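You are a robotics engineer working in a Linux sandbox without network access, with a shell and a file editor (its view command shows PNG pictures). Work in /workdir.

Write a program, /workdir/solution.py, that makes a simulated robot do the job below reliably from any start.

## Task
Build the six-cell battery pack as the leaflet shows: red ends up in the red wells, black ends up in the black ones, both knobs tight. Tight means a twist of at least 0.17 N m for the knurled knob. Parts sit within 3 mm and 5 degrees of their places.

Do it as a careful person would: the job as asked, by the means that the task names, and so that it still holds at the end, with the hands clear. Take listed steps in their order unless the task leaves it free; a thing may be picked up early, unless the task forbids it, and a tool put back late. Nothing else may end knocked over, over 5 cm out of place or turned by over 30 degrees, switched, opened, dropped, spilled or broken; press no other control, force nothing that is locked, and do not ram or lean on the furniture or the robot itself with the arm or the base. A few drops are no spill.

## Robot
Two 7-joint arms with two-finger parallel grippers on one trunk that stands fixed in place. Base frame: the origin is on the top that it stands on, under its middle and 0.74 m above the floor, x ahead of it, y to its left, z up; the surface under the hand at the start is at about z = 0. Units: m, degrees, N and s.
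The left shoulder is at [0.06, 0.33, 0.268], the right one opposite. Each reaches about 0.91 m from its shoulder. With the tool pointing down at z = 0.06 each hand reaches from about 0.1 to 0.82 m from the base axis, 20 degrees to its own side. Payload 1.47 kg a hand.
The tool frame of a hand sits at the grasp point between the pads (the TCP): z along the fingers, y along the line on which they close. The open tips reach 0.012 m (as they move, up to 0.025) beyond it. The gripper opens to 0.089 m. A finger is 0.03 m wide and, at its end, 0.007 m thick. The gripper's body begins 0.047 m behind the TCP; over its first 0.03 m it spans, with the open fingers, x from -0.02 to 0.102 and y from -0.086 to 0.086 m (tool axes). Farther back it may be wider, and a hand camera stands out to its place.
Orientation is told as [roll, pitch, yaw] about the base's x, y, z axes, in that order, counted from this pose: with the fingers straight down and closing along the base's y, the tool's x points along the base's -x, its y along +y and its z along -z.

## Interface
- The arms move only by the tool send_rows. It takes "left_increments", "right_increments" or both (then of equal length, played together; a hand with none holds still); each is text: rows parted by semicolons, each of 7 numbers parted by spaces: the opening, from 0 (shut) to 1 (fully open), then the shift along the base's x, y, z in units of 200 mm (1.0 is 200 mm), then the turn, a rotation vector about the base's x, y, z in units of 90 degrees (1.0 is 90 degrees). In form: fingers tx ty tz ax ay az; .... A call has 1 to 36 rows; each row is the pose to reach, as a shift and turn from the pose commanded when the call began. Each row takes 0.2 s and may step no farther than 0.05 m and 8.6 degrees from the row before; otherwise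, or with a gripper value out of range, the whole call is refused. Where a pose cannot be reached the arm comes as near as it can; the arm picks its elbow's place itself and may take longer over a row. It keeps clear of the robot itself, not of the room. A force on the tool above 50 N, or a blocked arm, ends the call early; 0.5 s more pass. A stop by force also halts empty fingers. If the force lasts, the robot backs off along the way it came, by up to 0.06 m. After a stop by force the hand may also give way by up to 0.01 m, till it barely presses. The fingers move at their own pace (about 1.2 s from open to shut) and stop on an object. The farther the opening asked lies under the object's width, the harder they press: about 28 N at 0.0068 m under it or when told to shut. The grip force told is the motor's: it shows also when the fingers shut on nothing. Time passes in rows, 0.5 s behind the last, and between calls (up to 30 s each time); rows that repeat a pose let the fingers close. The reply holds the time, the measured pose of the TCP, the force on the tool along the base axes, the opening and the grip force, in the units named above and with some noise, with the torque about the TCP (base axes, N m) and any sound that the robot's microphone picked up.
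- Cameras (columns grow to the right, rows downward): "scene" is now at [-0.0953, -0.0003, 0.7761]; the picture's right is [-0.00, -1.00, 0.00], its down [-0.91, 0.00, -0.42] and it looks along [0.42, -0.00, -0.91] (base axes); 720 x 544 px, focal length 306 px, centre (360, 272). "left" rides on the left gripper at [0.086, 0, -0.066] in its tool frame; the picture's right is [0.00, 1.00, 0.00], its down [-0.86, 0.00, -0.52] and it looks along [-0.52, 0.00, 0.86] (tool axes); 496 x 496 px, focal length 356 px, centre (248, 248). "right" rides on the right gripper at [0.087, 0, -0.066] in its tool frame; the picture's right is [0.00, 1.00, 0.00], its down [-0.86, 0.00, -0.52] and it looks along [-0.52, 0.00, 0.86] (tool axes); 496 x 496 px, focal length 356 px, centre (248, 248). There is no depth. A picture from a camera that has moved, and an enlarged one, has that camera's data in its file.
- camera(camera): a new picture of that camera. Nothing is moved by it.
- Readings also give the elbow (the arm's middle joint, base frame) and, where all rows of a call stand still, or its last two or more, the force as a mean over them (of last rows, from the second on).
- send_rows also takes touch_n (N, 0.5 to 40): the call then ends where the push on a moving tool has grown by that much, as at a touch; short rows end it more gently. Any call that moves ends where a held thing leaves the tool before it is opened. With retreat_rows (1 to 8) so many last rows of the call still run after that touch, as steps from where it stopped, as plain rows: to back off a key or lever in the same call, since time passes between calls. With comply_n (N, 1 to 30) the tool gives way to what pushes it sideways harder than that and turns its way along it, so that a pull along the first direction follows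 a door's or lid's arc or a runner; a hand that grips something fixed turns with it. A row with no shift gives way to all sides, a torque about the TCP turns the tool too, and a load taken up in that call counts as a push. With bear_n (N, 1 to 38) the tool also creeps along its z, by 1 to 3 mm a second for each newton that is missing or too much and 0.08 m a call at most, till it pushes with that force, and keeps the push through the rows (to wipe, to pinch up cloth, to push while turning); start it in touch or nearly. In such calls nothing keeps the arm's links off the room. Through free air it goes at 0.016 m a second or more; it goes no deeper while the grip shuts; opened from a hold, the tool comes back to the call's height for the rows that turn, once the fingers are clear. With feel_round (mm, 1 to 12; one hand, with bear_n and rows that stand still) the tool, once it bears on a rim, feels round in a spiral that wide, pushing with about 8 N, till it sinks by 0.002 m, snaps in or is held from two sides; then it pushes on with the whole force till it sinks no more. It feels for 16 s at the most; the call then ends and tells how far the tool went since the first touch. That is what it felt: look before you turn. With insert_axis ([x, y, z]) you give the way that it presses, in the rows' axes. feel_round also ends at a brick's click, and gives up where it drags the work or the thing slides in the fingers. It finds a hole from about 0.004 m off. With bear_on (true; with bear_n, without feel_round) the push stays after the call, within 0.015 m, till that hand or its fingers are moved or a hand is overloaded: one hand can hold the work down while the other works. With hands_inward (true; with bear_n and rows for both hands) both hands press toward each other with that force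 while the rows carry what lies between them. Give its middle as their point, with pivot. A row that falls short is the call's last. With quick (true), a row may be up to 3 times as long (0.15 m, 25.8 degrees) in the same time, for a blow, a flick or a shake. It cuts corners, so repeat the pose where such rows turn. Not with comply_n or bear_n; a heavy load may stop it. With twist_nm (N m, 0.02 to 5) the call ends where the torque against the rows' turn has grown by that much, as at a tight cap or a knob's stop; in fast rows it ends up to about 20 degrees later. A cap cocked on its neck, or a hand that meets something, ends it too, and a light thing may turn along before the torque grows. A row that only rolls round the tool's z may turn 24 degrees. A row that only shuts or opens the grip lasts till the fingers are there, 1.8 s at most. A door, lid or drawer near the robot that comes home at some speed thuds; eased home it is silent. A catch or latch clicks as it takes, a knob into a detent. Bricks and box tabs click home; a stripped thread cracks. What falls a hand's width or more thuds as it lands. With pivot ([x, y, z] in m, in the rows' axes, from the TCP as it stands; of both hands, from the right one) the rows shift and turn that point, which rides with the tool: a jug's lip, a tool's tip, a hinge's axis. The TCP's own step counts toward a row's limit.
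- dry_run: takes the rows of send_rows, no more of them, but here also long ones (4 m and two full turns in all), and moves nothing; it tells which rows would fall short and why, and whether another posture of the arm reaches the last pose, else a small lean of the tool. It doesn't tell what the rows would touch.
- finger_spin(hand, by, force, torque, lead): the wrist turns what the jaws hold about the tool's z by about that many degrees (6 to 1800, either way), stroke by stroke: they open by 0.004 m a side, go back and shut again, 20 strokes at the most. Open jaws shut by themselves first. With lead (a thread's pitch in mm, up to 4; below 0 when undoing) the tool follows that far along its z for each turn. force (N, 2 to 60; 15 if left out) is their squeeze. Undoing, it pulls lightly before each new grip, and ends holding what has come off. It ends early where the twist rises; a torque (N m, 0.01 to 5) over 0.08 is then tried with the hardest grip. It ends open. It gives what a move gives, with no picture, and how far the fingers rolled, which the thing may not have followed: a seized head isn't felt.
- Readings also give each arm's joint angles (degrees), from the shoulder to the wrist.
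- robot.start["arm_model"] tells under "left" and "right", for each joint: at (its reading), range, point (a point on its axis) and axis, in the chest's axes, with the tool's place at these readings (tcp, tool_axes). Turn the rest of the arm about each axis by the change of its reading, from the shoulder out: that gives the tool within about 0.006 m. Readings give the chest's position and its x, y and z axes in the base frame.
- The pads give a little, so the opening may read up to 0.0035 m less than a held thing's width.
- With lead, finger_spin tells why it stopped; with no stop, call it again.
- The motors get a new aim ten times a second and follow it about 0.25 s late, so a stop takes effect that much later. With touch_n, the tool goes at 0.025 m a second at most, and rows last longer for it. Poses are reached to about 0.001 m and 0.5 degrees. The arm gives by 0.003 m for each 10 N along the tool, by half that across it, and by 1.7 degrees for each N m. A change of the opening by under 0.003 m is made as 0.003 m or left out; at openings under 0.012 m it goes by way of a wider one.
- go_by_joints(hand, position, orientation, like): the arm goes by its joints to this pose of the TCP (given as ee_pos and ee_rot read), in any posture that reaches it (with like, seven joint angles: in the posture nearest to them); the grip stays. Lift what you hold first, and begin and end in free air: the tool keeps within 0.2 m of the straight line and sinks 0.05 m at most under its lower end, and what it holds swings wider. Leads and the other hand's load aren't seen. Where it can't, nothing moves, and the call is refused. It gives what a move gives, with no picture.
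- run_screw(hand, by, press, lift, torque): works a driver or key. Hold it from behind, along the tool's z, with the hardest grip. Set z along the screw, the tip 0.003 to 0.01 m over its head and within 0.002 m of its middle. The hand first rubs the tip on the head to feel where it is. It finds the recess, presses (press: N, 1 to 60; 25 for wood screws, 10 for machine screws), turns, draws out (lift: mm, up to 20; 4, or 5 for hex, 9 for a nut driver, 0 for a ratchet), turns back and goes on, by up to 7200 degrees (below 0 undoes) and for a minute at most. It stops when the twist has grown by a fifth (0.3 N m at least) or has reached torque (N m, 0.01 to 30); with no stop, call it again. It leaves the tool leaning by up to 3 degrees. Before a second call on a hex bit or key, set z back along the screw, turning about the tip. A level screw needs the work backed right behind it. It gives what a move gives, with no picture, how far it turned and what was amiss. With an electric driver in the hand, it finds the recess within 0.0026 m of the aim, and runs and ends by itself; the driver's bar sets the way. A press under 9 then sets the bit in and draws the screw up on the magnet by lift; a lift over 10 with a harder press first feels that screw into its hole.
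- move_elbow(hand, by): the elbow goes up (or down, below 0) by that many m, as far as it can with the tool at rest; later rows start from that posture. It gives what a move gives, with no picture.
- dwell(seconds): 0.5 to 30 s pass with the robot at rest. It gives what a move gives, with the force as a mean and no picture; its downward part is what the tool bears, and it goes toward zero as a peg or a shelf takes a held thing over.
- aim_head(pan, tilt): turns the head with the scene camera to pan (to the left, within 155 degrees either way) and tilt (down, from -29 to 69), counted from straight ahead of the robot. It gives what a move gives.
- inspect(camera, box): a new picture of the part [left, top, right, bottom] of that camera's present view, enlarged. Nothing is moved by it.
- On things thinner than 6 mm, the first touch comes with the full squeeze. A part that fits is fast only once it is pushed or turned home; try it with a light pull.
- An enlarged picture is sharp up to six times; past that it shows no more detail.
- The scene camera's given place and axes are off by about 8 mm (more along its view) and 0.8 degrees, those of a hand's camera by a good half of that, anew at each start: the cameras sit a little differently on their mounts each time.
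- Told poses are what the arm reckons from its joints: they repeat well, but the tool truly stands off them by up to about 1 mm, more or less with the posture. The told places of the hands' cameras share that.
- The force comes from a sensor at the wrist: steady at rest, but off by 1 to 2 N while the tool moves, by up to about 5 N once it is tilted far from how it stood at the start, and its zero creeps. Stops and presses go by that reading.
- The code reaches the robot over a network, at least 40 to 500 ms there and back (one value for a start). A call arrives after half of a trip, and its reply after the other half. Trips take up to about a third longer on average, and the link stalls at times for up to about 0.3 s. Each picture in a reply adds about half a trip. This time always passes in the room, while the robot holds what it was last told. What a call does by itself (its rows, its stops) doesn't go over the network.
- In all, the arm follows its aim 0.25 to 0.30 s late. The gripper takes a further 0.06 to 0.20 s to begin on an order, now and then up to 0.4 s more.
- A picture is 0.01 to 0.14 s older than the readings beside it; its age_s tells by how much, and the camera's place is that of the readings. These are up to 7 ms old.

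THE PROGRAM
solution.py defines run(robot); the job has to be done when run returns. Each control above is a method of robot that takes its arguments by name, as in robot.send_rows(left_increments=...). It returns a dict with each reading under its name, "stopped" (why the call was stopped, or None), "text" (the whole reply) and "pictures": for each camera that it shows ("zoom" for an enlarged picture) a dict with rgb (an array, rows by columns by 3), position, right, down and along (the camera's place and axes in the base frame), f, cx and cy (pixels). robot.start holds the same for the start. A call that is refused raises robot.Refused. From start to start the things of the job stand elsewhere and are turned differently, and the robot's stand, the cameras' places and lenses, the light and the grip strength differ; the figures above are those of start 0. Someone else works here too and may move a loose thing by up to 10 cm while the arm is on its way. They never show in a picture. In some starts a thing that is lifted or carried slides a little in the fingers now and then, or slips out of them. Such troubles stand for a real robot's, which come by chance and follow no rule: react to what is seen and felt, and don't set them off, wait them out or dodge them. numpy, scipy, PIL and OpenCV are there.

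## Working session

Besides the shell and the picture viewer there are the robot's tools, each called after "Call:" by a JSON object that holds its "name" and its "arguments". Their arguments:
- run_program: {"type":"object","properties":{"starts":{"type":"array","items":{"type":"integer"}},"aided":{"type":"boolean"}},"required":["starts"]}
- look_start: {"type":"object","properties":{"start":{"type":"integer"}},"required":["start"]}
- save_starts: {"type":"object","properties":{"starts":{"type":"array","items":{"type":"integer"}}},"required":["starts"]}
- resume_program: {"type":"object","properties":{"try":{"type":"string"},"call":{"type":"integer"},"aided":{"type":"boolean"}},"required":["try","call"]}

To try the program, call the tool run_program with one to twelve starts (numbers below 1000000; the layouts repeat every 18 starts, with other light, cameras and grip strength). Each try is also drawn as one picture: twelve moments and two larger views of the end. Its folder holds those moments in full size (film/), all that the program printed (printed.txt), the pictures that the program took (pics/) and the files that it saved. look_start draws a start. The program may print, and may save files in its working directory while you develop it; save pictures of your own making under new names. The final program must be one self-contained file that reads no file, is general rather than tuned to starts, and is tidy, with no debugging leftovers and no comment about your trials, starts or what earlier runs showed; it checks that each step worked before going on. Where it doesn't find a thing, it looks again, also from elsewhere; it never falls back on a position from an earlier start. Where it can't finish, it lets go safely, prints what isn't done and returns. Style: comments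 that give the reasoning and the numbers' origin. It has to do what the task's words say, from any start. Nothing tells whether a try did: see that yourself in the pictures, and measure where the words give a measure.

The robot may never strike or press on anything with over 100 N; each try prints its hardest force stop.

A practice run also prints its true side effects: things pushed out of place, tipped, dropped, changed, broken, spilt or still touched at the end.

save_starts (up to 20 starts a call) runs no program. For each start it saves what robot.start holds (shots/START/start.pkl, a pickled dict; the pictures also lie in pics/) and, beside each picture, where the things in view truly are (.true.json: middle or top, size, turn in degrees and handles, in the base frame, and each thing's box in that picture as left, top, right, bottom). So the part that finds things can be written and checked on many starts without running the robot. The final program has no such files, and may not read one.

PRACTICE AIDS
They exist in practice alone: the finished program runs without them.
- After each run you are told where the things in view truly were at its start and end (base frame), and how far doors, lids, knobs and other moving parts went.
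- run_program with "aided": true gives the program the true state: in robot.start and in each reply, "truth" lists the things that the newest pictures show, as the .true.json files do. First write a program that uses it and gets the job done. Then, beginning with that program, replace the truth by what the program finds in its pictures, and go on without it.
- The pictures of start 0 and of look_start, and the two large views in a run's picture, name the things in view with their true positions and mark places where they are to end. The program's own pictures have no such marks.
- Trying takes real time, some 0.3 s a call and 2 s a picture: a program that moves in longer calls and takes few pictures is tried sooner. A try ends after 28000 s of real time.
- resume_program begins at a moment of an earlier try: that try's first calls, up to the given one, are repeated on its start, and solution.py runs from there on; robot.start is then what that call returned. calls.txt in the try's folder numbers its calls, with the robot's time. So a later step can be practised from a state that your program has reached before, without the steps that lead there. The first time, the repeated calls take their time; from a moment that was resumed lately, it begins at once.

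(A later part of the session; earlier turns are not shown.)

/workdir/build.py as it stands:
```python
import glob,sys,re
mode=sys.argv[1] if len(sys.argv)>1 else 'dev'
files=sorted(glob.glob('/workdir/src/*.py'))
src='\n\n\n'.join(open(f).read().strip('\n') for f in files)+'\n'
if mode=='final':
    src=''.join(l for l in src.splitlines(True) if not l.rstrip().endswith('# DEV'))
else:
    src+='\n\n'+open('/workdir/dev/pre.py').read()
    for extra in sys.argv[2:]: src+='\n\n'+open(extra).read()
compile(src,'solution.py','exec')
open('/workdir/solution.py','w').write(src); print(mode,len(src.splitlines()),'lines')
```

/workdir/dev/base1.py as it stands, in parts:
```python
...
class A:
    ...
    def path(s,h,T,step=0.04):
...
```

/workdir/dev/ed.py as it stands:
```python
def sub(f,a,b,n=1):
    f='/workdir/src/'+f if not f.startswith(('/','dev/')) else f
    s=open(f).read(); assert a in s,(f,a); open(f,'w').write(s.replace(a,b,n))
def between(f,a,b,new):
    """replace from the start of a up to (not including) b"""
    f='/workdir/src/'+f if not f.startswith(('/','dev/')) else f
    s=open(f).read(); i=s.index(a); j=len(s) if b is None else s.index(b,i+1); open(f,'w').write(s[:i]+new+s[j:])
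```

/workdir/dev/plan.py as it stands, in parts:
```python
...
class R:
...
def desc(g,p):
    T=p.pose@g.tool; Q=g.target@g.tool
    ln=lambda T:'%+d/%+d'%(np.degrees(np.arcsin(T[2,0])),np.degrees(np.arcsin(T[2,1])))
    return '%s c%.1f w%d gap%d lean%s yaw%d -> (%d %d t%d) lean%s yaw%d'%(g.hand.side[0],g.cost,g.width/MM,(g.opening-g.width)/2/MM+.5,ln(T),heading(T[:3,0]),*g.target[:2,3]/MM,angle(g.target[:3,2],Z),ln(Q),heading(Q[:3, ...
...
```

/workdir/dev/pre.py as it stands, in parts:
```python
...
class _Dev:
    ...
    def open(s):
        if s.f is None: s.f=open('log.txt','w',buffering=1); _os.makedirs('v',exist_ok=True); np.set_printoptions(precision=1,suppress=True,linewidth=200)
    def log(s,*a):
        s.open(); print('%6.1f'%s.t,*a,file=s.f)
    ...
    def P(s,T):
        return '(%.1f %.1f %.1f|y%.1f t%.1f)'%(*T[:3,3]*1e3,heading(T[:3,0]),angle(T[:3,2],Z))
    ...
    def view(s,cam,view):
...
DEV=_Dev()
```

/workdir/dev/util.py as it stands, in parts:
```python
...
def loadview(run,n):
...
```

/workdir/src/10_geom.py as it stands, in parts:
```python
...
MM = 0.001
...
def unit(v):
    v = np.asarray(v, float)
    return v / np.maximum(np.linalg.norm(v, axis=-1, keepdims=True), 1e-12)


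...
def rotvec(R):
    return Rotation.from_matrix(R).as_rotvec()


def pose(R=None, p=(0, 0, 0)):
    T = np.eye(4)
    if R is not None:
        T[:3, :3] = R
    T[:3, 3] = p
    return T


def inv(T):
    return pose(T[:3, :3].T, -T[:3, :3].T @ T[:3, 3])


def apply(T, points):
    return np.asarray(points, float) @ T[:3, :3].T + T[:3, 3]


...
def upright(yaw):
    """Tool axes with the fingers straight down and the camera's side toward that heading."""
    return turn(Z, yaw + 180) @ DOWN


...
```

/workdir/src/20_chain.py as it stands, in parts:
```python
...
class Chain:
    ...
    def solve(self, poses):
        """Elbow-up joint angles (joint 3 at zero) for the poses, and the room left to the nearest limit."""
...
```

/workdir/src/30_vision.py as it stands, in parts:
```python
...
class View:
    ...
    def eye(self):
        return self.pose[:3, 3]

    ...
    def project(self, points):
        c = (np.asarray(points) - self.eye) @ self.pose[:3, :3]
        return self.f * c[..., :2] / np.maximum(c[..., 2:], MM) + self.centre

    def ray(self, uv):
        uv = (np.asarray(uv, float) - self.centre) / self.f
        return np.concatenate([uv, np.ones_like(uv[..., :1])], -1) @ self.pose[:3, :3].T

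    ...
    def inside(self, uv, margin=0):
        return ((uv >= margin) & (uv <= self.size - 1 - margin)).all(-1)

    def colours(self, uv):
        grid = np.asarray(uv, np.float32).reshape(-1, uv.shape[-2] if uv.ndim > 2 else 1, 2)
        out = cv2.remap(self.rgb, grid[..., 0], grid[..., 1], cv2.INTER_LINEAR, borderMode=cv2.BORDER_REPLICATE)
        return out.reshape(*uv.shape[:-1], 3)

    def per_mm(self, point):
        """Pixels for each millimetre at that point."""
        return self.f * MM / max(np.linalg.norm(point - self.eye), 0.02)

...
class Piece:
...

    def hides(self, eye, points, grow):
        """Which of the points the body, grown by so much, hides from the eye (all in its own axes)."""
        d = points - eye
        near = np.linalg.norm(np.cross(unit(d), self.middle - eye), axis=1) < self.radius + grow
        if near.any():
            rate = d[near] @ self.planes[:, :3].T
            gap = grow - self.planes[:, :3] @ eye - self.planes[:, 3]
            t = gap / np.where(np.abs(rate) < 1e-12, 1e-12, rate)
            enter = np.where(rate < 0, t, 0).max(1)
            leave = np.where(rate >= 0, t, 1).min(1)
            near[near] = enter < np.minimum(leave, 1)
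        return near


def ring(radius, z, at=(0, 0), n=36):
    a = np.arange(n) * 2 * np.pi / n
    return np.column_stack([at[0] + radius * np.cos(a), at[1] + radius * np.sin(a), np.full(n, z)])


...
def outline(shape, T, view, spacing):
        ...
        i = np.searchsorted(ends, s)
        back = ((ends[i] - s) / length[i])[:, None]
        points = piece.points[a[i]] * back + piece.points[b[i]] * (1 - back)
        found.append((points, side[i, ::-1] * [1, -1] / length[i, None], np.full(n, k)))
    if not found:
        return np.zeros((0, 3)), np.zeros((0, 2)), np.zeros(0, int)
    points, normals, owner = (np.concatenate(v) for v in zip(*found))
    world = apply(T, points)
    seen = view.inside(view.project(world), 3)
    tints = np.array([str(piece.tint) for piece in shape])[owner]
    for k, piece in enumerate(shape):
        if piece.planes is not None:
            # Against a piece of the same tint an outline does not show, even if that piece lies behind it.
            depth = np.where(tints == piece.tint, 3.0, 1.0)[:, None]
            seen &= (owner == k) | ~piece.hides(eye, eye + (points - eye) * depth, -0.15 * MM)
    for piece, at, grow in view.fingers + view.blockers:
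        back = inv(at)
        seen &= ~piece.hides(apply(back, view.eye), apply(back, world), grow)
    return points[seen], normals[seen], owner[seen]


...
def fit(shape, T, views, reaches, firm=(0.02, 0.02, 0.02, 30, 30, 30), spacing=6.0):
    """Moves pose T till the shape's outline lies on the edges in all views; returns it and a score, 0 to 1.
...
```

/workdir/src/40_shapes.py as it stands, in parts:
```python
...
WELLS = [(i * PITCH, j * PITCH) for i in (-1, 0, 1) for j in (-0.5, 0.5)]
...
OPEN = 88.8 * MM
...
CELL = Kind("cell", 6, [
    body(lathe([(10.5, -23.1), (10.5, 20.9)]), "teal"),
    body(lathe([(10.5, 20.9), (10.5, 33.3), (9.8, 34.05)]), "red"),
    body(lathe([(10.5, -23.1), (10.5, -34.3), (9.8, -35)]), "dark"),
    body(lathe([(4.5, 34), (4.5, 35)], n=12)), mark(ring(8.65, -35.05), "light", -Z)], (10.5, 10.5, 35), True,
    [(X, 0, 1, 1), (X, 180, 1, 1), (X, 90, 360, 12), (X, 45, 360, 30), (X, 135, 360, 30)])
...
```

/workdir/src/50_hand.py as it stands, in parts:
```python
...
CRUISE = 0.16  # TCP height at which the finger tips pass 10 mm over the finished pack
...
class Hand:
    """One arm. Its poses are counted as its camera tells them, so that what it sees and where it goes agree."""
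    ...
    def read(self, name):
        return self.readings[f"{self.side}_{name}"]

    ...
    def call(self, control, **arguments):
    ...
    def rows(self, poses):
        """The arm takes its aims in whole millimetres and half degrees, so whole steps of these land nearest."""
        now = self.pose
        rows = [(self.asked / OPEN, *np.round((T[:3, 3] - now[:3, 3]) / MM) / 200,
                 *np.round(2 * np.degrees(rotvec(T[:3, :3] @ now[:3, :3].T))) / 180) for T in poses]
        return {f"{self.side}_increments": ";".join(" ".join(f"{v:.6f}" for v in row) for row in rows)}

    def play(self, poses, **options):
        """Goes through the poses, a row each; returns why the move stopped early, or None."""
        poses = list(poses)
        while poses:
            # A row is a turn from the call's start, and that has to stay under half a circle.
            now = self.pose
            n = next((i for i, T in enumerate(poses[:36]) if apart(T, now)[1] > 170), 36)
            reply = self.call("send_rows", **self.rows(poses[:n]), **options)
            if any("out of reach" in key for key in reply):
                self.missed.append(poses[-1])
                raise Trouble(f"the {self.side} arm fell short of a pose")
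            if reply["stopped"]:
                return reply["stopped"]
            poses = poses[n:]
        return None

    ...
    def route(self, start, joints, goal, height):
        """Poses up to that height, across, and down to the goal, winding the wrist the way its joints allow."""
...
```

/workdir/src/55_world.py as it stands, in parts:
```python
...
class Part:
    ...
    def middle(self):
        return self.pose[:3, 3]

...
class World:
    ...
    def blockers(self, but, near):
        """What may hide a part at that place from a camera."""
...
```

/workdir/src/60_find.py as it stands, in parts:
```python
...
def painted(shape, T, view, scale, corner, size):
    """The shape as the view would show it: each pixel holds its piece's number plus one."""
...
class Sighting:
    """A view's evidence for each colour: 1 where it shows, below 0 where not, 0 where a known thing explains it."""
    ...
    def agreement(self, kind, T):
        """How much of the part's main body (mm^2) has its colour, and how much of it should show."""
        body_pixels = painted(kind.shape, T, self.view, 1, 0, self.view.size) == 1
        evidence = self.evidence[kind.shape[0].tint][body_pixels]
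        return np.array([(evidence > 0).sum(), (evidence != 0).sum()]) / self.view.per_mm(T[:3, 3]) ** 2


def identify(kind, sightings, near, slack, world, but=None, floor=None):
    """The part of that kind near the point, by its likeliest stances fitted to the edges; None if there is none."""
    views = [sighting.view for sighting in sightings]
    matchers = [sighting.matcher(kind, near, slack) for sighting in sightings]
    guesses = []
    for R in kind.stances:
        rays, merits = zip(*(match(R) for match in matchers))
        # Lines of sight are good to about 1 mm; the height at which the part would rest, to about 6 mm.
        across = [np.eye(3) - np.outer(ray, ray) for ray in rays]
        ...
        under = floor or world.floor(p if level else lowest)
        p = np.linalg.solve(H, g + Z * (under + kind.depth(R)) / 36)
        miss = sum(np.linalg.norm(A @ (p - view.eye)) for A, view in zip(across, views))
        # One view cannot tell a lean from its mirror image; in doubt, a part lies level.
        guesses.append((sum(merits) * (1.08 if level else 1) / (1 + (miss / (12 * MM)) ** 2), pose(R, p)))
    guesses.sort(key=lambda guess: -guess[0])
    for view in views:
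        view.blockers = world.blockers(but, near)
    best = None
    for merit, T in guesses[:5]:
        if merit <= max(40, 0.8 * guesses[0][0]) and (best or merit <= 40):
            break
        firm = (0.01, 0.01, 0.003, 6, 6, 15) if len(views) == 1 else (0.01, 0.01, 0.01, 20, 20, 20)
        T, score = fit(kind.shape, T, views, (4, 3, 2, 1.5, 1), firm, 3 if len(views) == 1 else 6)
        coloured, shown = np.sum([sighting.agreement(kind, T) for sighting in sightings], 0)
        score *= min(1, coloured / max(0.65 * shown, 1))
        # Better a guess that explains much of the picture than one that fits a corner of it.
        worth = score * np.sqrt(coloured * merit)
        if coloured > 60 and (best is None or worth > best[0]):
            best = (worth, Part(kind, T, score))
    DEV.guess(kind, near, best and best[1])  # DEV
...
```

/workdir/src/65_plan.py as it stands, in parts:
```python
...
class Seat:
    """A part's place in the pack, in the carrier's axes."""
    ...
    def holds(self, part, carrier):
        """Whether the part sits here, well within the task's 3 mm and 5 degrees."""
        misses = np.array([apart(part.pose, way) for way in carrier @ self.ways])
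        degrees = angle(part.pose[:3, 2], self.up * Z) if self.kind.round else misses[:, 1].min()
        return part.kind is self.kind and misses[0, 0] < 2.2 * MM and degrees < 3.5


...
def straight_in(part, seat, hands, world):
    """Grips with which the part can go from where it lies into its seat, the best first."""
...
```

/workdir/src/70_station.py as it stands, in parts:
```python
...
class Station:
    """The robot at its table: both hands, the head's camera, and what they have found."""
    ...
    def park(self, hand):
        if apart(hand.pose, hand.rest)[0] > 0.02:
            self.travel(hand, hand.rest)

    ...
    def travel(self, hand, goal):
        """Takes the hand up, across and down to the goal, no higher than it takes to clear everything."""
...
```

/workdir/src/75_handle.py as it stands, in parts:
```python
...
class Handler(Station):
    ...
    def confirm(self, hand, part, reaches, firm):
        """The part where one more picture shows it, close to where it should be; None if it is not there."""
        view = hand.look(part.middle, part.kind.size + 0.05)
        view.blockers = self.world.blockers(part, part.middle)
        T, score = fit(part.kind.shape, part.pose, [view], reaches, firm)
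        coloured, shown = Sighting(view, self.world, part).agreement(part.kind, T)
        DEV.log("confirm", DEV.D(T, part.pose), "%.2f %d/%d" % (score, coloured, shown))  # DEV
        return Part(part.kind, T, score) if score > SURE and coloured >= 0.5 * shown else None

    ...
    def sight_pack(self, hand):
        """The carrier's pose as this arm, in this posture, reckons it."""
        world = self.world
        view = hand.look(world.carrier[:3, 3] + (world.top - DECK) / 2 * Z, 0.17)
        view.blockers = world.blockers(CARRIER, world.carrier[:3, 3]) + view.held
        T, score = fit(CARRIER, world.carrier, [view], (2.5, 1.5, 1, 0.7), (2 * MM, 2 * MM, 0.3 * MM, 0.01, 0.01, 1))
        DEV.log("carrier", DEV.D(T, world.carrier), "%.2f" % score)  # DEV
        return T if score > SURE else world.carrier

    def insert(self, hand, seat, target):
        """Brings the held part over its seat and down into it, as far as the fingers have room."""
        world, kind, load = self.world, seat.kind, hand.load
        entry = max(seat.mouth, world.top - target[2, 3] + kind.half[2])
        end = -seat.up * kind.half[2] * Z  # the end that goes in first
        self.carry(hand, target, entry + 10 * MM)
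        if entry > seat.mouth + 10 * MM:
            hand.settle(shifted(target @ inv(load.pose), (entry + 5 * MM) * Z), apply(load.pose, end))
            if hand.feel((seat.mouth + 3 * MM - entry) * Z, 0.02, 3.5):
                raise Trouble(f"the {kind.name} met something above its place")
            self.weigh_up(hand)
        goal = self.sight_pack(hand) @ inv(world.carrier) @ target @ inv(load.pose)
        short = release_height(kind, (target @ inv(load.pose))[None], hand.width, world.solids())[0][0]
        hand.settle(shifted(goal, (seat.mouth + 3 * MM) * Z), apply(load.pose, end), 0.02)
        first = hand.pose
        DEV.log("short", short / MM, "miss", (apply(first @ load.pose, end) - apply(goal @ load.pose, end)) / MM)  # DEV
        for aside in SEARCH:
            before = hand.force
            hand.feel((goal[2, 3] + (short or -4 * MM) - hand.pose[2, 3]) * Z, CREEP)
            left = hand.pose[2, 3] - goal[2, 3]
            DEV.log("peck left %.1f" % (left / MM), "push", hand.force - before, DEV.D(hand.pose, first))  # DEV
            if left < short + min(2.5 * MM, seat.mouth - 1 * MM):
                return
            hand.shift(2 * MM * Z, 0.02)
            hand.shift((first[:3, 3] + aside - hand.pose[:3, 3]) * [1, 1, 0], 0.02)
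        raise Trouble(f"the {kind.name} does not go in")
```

View /tmp/v.png

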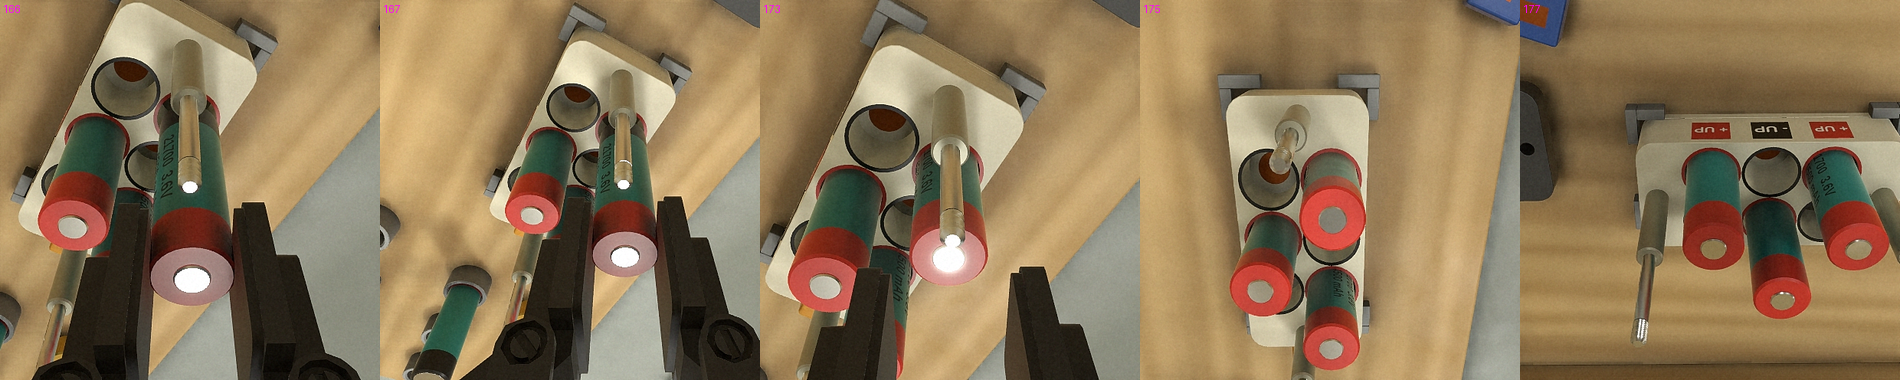

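```bash
cd /workdir && grep dry runs/011_start17/log.txt | cut -c1-400 | head -3;  grep -c dry runs/011_start17/log.txt; sed -n '/^  86.2/p' runs/011_start17/log.txt | cut -c1-200 | head; grep dry_run runs/011_start17/calls.txt | head -2 | cut -c1-600
```

```text
  86.2     .39 dry left hand would fall short: row 11, 12 (row 11: the arm would meet the robot's body; short by 0.005 m and 42.0 degrees; another posture of the arm reaches the last pose)
  86.2     .40 dry left hand would fall short: row 11, 12 (row 11: the arm would meet the robot's body; short by 0.004 m and 43.0 degrees; another posture of the arm reaches the last pose)
  86.2     .41 dry left hand would fall short: row 11, 12 (row 11: the arm would meet the robot's body; short by 0.004 m and 44.0 degrees; another posture of the arm reaches the last pose)
16
  86.2     .37 l send_rows x19  (433.8 114.5 159.6|y60.0 t179.9) op 88.8 g 0 F [-0.2  0.3  0. ] M [-5. -2.  1.] q [  1  -2  29 131   1  51  89] e0.56 
  86.2     .38 view left
  86.2 examined cell (417.1 84.6 48.1|y2.1 t0.0) 0.80 was (416.4 84.4 47.0|y4.8 t0.0)
  86.2     .39 dry left hand would fall short: row 11, 12 (row 11: the arm would meet the robot's body; short by 0.005 m and 42.0 degrees; another posture of the arm reaches the last pose)
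  86.2     .40 dry left hand would fall short: row 11, 12 (row 11: the arm would meet the robot's body; short by 0.004 m and 43.0 degrees; another posture of the arm reaches the last pose)
  86.2     .41 dry left hand would fall short: row 11, 12 (row 11: the arm would meet the robot's body; short by 0.004 m and 44.0 degrees; another posture of the arm reaches the last pose)
  86.2     .42 dry left hand would fall short: row 11, 12 (row 11: the arm would meet the robot's body; short by 0.003 m and 44.0 degrees; another posture of the arm reaches the last pose)
  86.2     .43 dry left hand would fall short: row 11, 12 (row 11: the arm would meet the robot's body; short by 0.003 m and 45.0 degrees; another posture of the arm reaches the last pose)
  86.2     .44 dry left hand would fall short: row 11, 12 (row 11: the arm would meet the robot's body; short by 0.007 m and 43.0 degrees; another posture of the arm reaches the last pose)
  86.2     .45 dry left hand would fall short: row 11, 12 (row 11: the arm would meet the robot's body; short by 0.003 m and 45.0 degrees; another posture of the arm reaches the last pose)
39 87.8 s dry_run
40 88.1 s dry_run
```

```bash
cd /workdir && export OMP_NUM_THREADS=1; cat > dev/t.py <<'E'
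from plan import *
v=loadview('011_start17',38); w=v.world
rb=R(); rb.start=pickle.load(open('shots/17/start.pkl','rb')); hands=[Hand(rb,s,dict(rb.start)) for s in('left','right')]
p=min(w.loose,key=lambda p:np.linalg.norm(p.middle[:2]-[.417,.084]))
gs=straight_in(p,Seat('c',CELL,WELLS[0],13,22),hands,w)
for g in gs[:3]: print(desc(g,p))
g=gs[0];h=g.hand
poses,joints=[v.tool],[1,-2,29,131,1,51,89]
for stop in (p.pose@g.tool,g.target@g.tool):
    up,across,down=h.route(poses[-1],joints,stop,CRUISE); poses+=up[-1:]+across[::-1][::4][::-1]+down[-1:]; joints=h.chain.solve(stop)[0][0]
for T in poses: print(DEV.P(T),h.chain.solve(T)[0].round(), np.degrees(rotvec(T[:3,:3]@v.tool[:3,:3].T)))
print(h.chain.range)
E
python3 dev/t.py
```

```text
l c2.8 w21 gap6 lean+0/+0 yaw-59 -> (306 145 t0) lean+0/+0 yaw-109
l c2.8 w21 gap6 lean+0/+0 yaw-45 -> (306 145 t0) lean+0/+0 yaw-109
l c2.8 w21 gap6 lean+0/+0 yaw-30 -> (306 145 t0) lean+0/+0 yaw-109
(433.0 114.1 159.7|y59.9 t179.9) [[ 30.  -2.   0. 131.   0.  51.  90.]] [0. 0. 0.]
(433.0 114.1 160.0|y59.9 t179.9) [[ 30.  -2.   0. 131.   0.  51.  90.]] [0. 0. 0.]
(430.3 109.1 160.0|y39.9 t179.9) [[ 31.  -2.   0. 131.   0.  51.  71.]] [ -0.054  -0.    -19.98 ]
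(426.6 102.5 160.0|y13.3 t179.9) [[ 32.  -2.   0. 131.   0.  51.  45.]] [ -0.113  -0.004 -46.62 ]
(422.9 95.9 160.0|y-13.4 t179.9) [[ 33.  -2.   0. 131.   0.  51.  19.]] [ -0.154  -0.01  -73.26 ]
(419.2 89.4 160.0|y-40.0 t180.0) [[ 34.  -2.   0. 131.   0.  51.  -6.]] [ -0.177  -0.012 -99.899]
(416.4 84.4 160.0|y-60.0 t180.0) [[ 35.  -2.   0. 131.   0.  51. -25.]] [  -0.181   -0.009 -119.879]
(416.4 84.4 86.8|y-60.0 t180.0) [[ 35.   6.   0. 135.   0.  38. -25.]] [  -0.181   -0.009 -119.879]
(416.4 84.4 160.0|y-60.0 t180.0) [[ 35.  -2.   0. 131.   0.  51. -25.]] [  -0.181   -0.009 -119.879]
(402.6 92.0 160.0|y-66.2 t180.0) [[ 35.  -5.   0. 134.   0.  51. -31.]] [  -0.185    0.    -126.1  ]
(347.4 122.5 160.0|y-91.1 t180.0) [[ 36. -17.   0. 146.   0.  51. -55.]] [  -0.199    0.044 -150.981]
(306.0 145.3 160.0|y-109.8 t180.0) [[ 37. -27.   0. 155.   0.  53. -73.]] [  -0.207    0.083 -169.642]
(306.0 145.3 90.8|y-109.8 t180.0) [[ 37. -17.   0. 160.   0.  37. -73.]] [  -0.207    0.083 -169.642]
[[-175.  175.]
 [-116.  118.]
 [-175.  175.]
 [  -3.  181.]
 [-175.  175.]
 [ -95.  178.]
 [-175.  175.]]
```

```bash
cd /workdir && cat > dev/run_dry.py <<'E'
def run(robot):
    st=Station(robot)
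    for h in st.hands: st.park(h)
    h=st.hands[0]
    def P(x,y,z,yaw): return pose(upright(yaw),(x*MM,y*MM,z*MM))
    def dry(tag,ps): DEV.log('DRY',tag,h.call('dry_run',**h.rows(ps))['text'][:260])
    for y0 in (60,0):
        st.travel(h,P(433,114,160,y0)); DEV.log('DRY at',h.read('joint angles'))
        base=[P(425,100,160,0),P(416,84,160,-60),P(416,84,87,-60),P(416,84,160,-60)]
        for yaw in (-90,-110,-130,-160):
            dry('%d %d'%(y0,yaw),base+[P(360,115,160,(yaw-60)/2),P(306,145,160,yaw),P(306,145,91,yaw)])
        dry('nodown',base[:2]+[P(360,115,160,-85),P(306,145,160,-110),P(306,145,91,-110)])
    for g in (P(416,84,87,-60),P(306,145,150,-110)):
        st.travel(h,g); DEV.log('DRY at',h.read('joint angles'))
E
python3 build.py dev dev/run_dry.py
```

```text
dev 1874 lines
```

Call:
{"name": "run_program", "arguments": {"starts": [17], "aided": true}}

```text
start 17: the program ran to its end; ended at 49 s after 19 calls; force stops 0; side effects: none; picture: runs/012_start17/film.png
truly, at the start (base frame, m): round cell middle [0.301, 0.385, 0.047], turned -174.0 degrees; round cell middle [0.245, 0.224, 0.047], turned -19.0 degrees; round cell middle [0.335, 0.265, 0.047], turned 10.0 degrees; round cell middle [0.405, 0.36, 0.047], turned 60.0 degrees; round cell middle [0.405, 0.3, 0.047], turned 110.0 degrees; round cell middle [0.418, 0.084, 0.047], turned 88.0 degrees; cell grid middle [0.4, -0.068, 0.019], turned -166.0 degrees; contact bridge middle [0.24, 0.017, 0.018], turned -20.0 degrees; contact bridge middle [0.277, -0.141, 0.018], turned 129.0 degrees; contact bridge middle [0.433, -0.156, 0.018], turned 117.0 degrees; pack cover middle [0.3, -0.03, 0.025], turned -90.0 degrees; knurled knob middle [0.284,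 0.276, 0.019], turned 69.0 degrees; knurled knob middle [0.407, 0.425, 0.019], turned -3.0 degrees; pack leaflet middle [0.588, 0.151, 0.133], turned -91.0 degrees; pack kit board middle [0.35, 0.12, 0.017], turned -90.0 degrees; cell carrier middle [0.32, 0.127, 0.063], turned -90.0 degrees
truly, at the end (base frame, m): round cell middle [0.301, 0.385, 0.047], turned -174.0 degrees; round cell middle [0.245, 0.224, 0.047], turned -19.0 degrees; round cell middle [0.335, 0.265, 0.047], turned 10.0 degrees; round cell middle [0.405, 0.36, 0.047], turned 60.0 degrees; round cell middle [0.405, 0.3, 0.047], turned 110.0 degrees; round cell middle [0.418, 0.084, 0.047], turned 88.0 degrees; cell grid middle [0.4, -0.068, 0.019], turned -166.0 degrees; contact bridge middle [0.24, 0.017, 0.018], turned -20.0 degrees; contact bridge middle [0.277, -0.141, 0.018], turned 129.0 degrees; contact bridge middle [0.433, -0.156, 0.018], turned 117.0 degrees; pack cover middle [0.3, -0.03, 0.025], turned -90.0 degrees; knurled knob middle [0.284, 0.276, 0.019], turned 69.0 degrees; knurled knob middle [0.407, 0.425, 0.019], turned -3.0 degrees; cell carrier middle [0.32, 0.127, 0.063], turned -90.0 degrees; pack kit board middle [0.35, 0.12, 0.017], turned -90.0 degrees; pack leaflet middle [0.588, 0.151, 0.133], turned -91.0 degrees
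```

```bash
cd /workdir && grep DRY runs/012_start17/log.txt | cut -c12-260
```

```text
at [-11.3, -3.1, 41.1, 131.5, 2.4, 50.9, 88.3]
60 -90 every row is in reach
60 -110 every row is in reach
60 -130 left hand would fall short: row 6, 7 (row 6: the arm would meet the robot's body; short by 0.007 m and 35.0 degrees; another posture of the arm reaches the last pose)
60 -160 left hand would fall short: row 6, 7 (row 6: the arm would meet the robot's body; short by 0.002 m and 7.0 degrees; another posture of the arm reaches the last pose)
nodown every row is in reach
at [-5.9, -2.9, 35.6, 131.6, 2.3, 50.7, 28.2]
0 -90 every row is in reach
0 -110 every row is in reach
0 -130 every row is in reach
0 -160 every row is in reach
nodown every row is in reach
at [4.5, 6.8, 30.0, 135.7, -5.6, 38.5, -21.1]
at [13.3, -27.9, 23.6, 154.8, 13.5, 52.2, -84.1]
```

```bash
cd /workdir && python3 - <<'E'
import sys; sys.path.insert(0,'dev')
from ed import *
between('50_hand.py','''        now = self.pose
        rows = [(self.asked''','''        return {f"{self.side}_inc''','''        now, last, rows = self.pose, np.zeros(3), []
        for T in poses:
            spin = np.degrees(rotvec(T[:3, :3] @ now[:3, :3].T))
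            last = min((spin, spin - 360 * unit(spin)), key=lambda v: np.linalg.norm(v - last))
            rows.append((self.asked / OPEN, *np.round((T[:3, 3] - now[:3, 3]) / MM) / 200, *np.round(2 * last) / 180))
''')
sub('50_hand.py',"# A row is a turn from the call's start, and that has to stay under half a circle.","# A row is a turn from the call's start; past half a circle that is a poor way to tell a lean.")
between('30_vision.py','    def hides(','def ring(','''    def crossing(self, eye, rays, grow):
        """At what share of each ray from the eye it enters and leaves the body, grown by so much (its own axes)."""
        rate = rays @ self.planes[:, :3].T
        t = (grow - self.planes[:, :3] @ eye - self.planes[:, 3]) / np.where(np.abs(rate) < 1e-12, 1e-12, rate)
        return np.where(rate < 0, t, 0).max(1), np.where(rate >= 0, t, 1).min(1)

    def hides(self, eye, points, grow):
        """Which of the points the body hides from the eye."""
        near = np.linalg.norm(np.cross(unit(points - eye), self.middle - eye), axis=1) < self.radius + grow
        if near.any():
            enter, leave = self.crossing(eye, points[near] - eye, grow)
            near[near] = enter < np.minimum(leave, 1)
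        return near


''')
sub('30_vision.py','''    for piece, at, grow in view.fingers + view.blockers:
        back = inv(at)
        seen &= ~piece.hides(apply(back, view.eye), apply(back, world), grow)
''','')
sub('30_vision.py',"seen = view.inside(view.project(world), 3)","seen = view.inside(view.project(world), 3) & view.sees(world)")
sub('30_vision.py','''    def colours(self''','''    def sees(self, points):
        """Which of the points lie behind none of the fingers and blockers."""
        seen = np.ones(len(points), bool)
        for piece, at, grow in self.fingers + self.blockers:
            back = inv(at)
            seen &= ~piece.hides(apply(back, self.eye), apply(back, points), grow)
        return seen

    def colours(self''')
between('60_find.py','        body_pixels = painted','def identify','''        view, main = self.view, kind.shape[0]
        rows, columns = np.nonzero(painted(kind.shape, T, view, 1, 0, view.size) == 1)
        stride = len(rows) // 500 + 1
        rows, columns = rows[::stride], columns[::stride]
        rays = view.ray(np.column_stack([columns, rows]))
        depth = main.crossing(apply(inv(T), view.eye), rays @ T[:3, :3], 0.5 * MM)[0]
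        evidence = self.evidence[main.tint][rows, columns][view.sees(view.eye + rays * depth[:, None])]
        return np.array([(evidence > 0).sum(), (evidence != 0).sum()]) * stride / view.per_mm(T[:3, 3]) ** 2


''')
sub('75_handle.py',"(apply(first @ load.pose, end) - apply(goal @ load.pose, end)) / MM","(apply(first @ load.pose, end) - apply(goal @ load.pose, end))[:2] / MM")
E
export OMP_NUM_THREADS=1; python3 build.py dev; cat > dev/t.py <<'E'
from util import *
for n in (173,175,177):
    v=loadview('011_start17',n); w=v.world
    p=min(w.loose,key=lambda p:np.linalg.norm(p.middle[:2]-[.306,.095])); v.blockers=w.blockers(p,p.middle)
    print(Sighting(v,w,p).agreement(CELL,p.pose), fit(CELL.shape,p.pose,[v],(2,1))[1])
vs=[loadview('011_start17',n) for n in (175,177)]; w=vs[0].world
p=min(w.loose,key=lambda p:np.linalg.norm(p.middle[:2]-[.306,.095]))
DEV.guess=lambda k,n,b: print(b and (DEV.P(b.pose),b.score))
q=identify(CELL,[Sighting(v,w,p) for v in vs],p.middle,0.018,w,p); print(q and DEV.P(q.pose))
E
python3 dev/t.py
```

```text
dev 1871 lines
[136.374 199.843] 0.810126582278481
[  0.    176.774] 0.8548387096774194
[353.359 412.756] 0.8985507246376812
('(319.8 109.2 39.6|y1.3 t4.7)', np.float64(0.0177449566610039))
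None
```

```bash
cd /workdir && python3 - <<'E'
import sys; sys.path.insert(0,'dev')
from ed import *
between('60_find.py','''    best = None
    for merit, T in guesses[:5]:''','''        firm = (0.01''','''    most, best = guesses[0][0], None
    guesses = [(merit, T) for merit, T in guesses[:5] if merit > max(40, 0.8 * most)]
    for merit, T in guesses + ([(max(most, 40), but.pose)] if but else []):
''')
sub('75_handle.py','''        coloured, shown = Sighting(view, self.world, part).agreement(part.kind, T)
''','')
sub('75_handle.py','''"%.2f %d/%d" % (score, coloured, shown)''','''"%.2f" % score''')
sub('75_handle.py',' and coloured >= 0.5 * shown','')
sub('65_plan.py','2.2 * MM and','2.5 * MM and')
E
export OMP_NUM_THREADS=1; python3 build.py dev; python3 dev/t.py | tail -2
```

```text
dev 1869 lines
('(305.9 95.9 51.7|y-1.4 t0.3)', np.float64(0.7877165199567161))
(306.0 96.0 51.7|y-1.4 t0.0)
```

Call:
{"name": "run_program", "arguments": {"starts": [17], "aided": true}}

```text
start 17: the program ran to its end; ended at 1163 s after 422 calls; force stops 0; side effects: none; picture: runs/013_start17/film.png
truly, at the start (base frame, m): round cell middle [0.301, 0.385, 0.047], turned -174.0 degrees; round cell middle [0.245, 0.224, 0.047], turned -19.0 degrees; round cell middle [0.335, 0.265, 0.047], turned 10.0 degrees; round cell middle [0.405, 0.36, 0.047], turned 60.0 degrees; round cell middle [0.405, 0.3, 0.047], turned 110.0 degrees; round cell middle [0.418, 0.084, 0.047], turned 88.0 degrees; cell grid middle [0.4, -0.068, 0.019], turned -166.0 degrees; contact bridge middle [0.24, 0.017, 0.018], turned -20.0 degrees; contact bridge middle [0.277, -0.141, 0.018], turned 129.0 degrees; contact bridge middle [0.433, -0.156, 0.018], turned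 117.0 degrees; pack cover middle [0.3, -0.03, 0.025], turned -90.0 degrees; knurled knob middle [0.284, 0.276, 0.019], turned 69.0 degrees; knurled knob middle [0.407, 0.425, 0.019], turned -3.0 degrees; pack leaflet middle [0.588, 0.151, 0.133], turned -91.0 degrees; pack kit board middle [0.35, 0.12, 0.017], turned -90.0 degrees; cell carrier middle [0.32, 0.127, 0.063], turned -90.0 degrees
truly, at the end (base frame, m): round cell middle [0.307, 0.145, 0.051], turned -176.0 degrees; round cell middle [0.307, 0.095, 0.051], turned 23.0 degrees; round cell middle [0.307, 0.12, 0.051], turned 57.0 degrees; round cell middle [0.333, 0.145, 0.051], turned 45.0 degrees; round cell middle [0.332, 0.094, 0.051], turned 93.0 degrees; round cell middle [0.332, 0.119, 0.051], turned 87.0 degrees; cell grid middle [0.32, 0.12, 0.083], turned -91.0 degrees; pack cover middle [0.32, 0.12, 0.104], turned -91.0 degrees; knurled knob middle [0.32, 0.168, 0.115], turned -11.0 degrees; knurled knob middle [0.319, 0.072, 0.115], turned 36.0 degrees; axle collar middle [0.295, -0.795, 0.022], turned -90.0 degrees; rotor bell middle [0.385, -0.8, 0.033], turned -90.0 degrees; motor jig middle [0.33, -0.65, 0.043], turned -90.0 degrees; rotor parts board middle [0.35, -0.84, 0.017], turned -90.0 degrees; blue plug middle [0.412, 0.798, 0.008], turned 180.0 degrees; ball bearing middle [0.295, -0.51, 0.023], turned -90.0 degrees
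```

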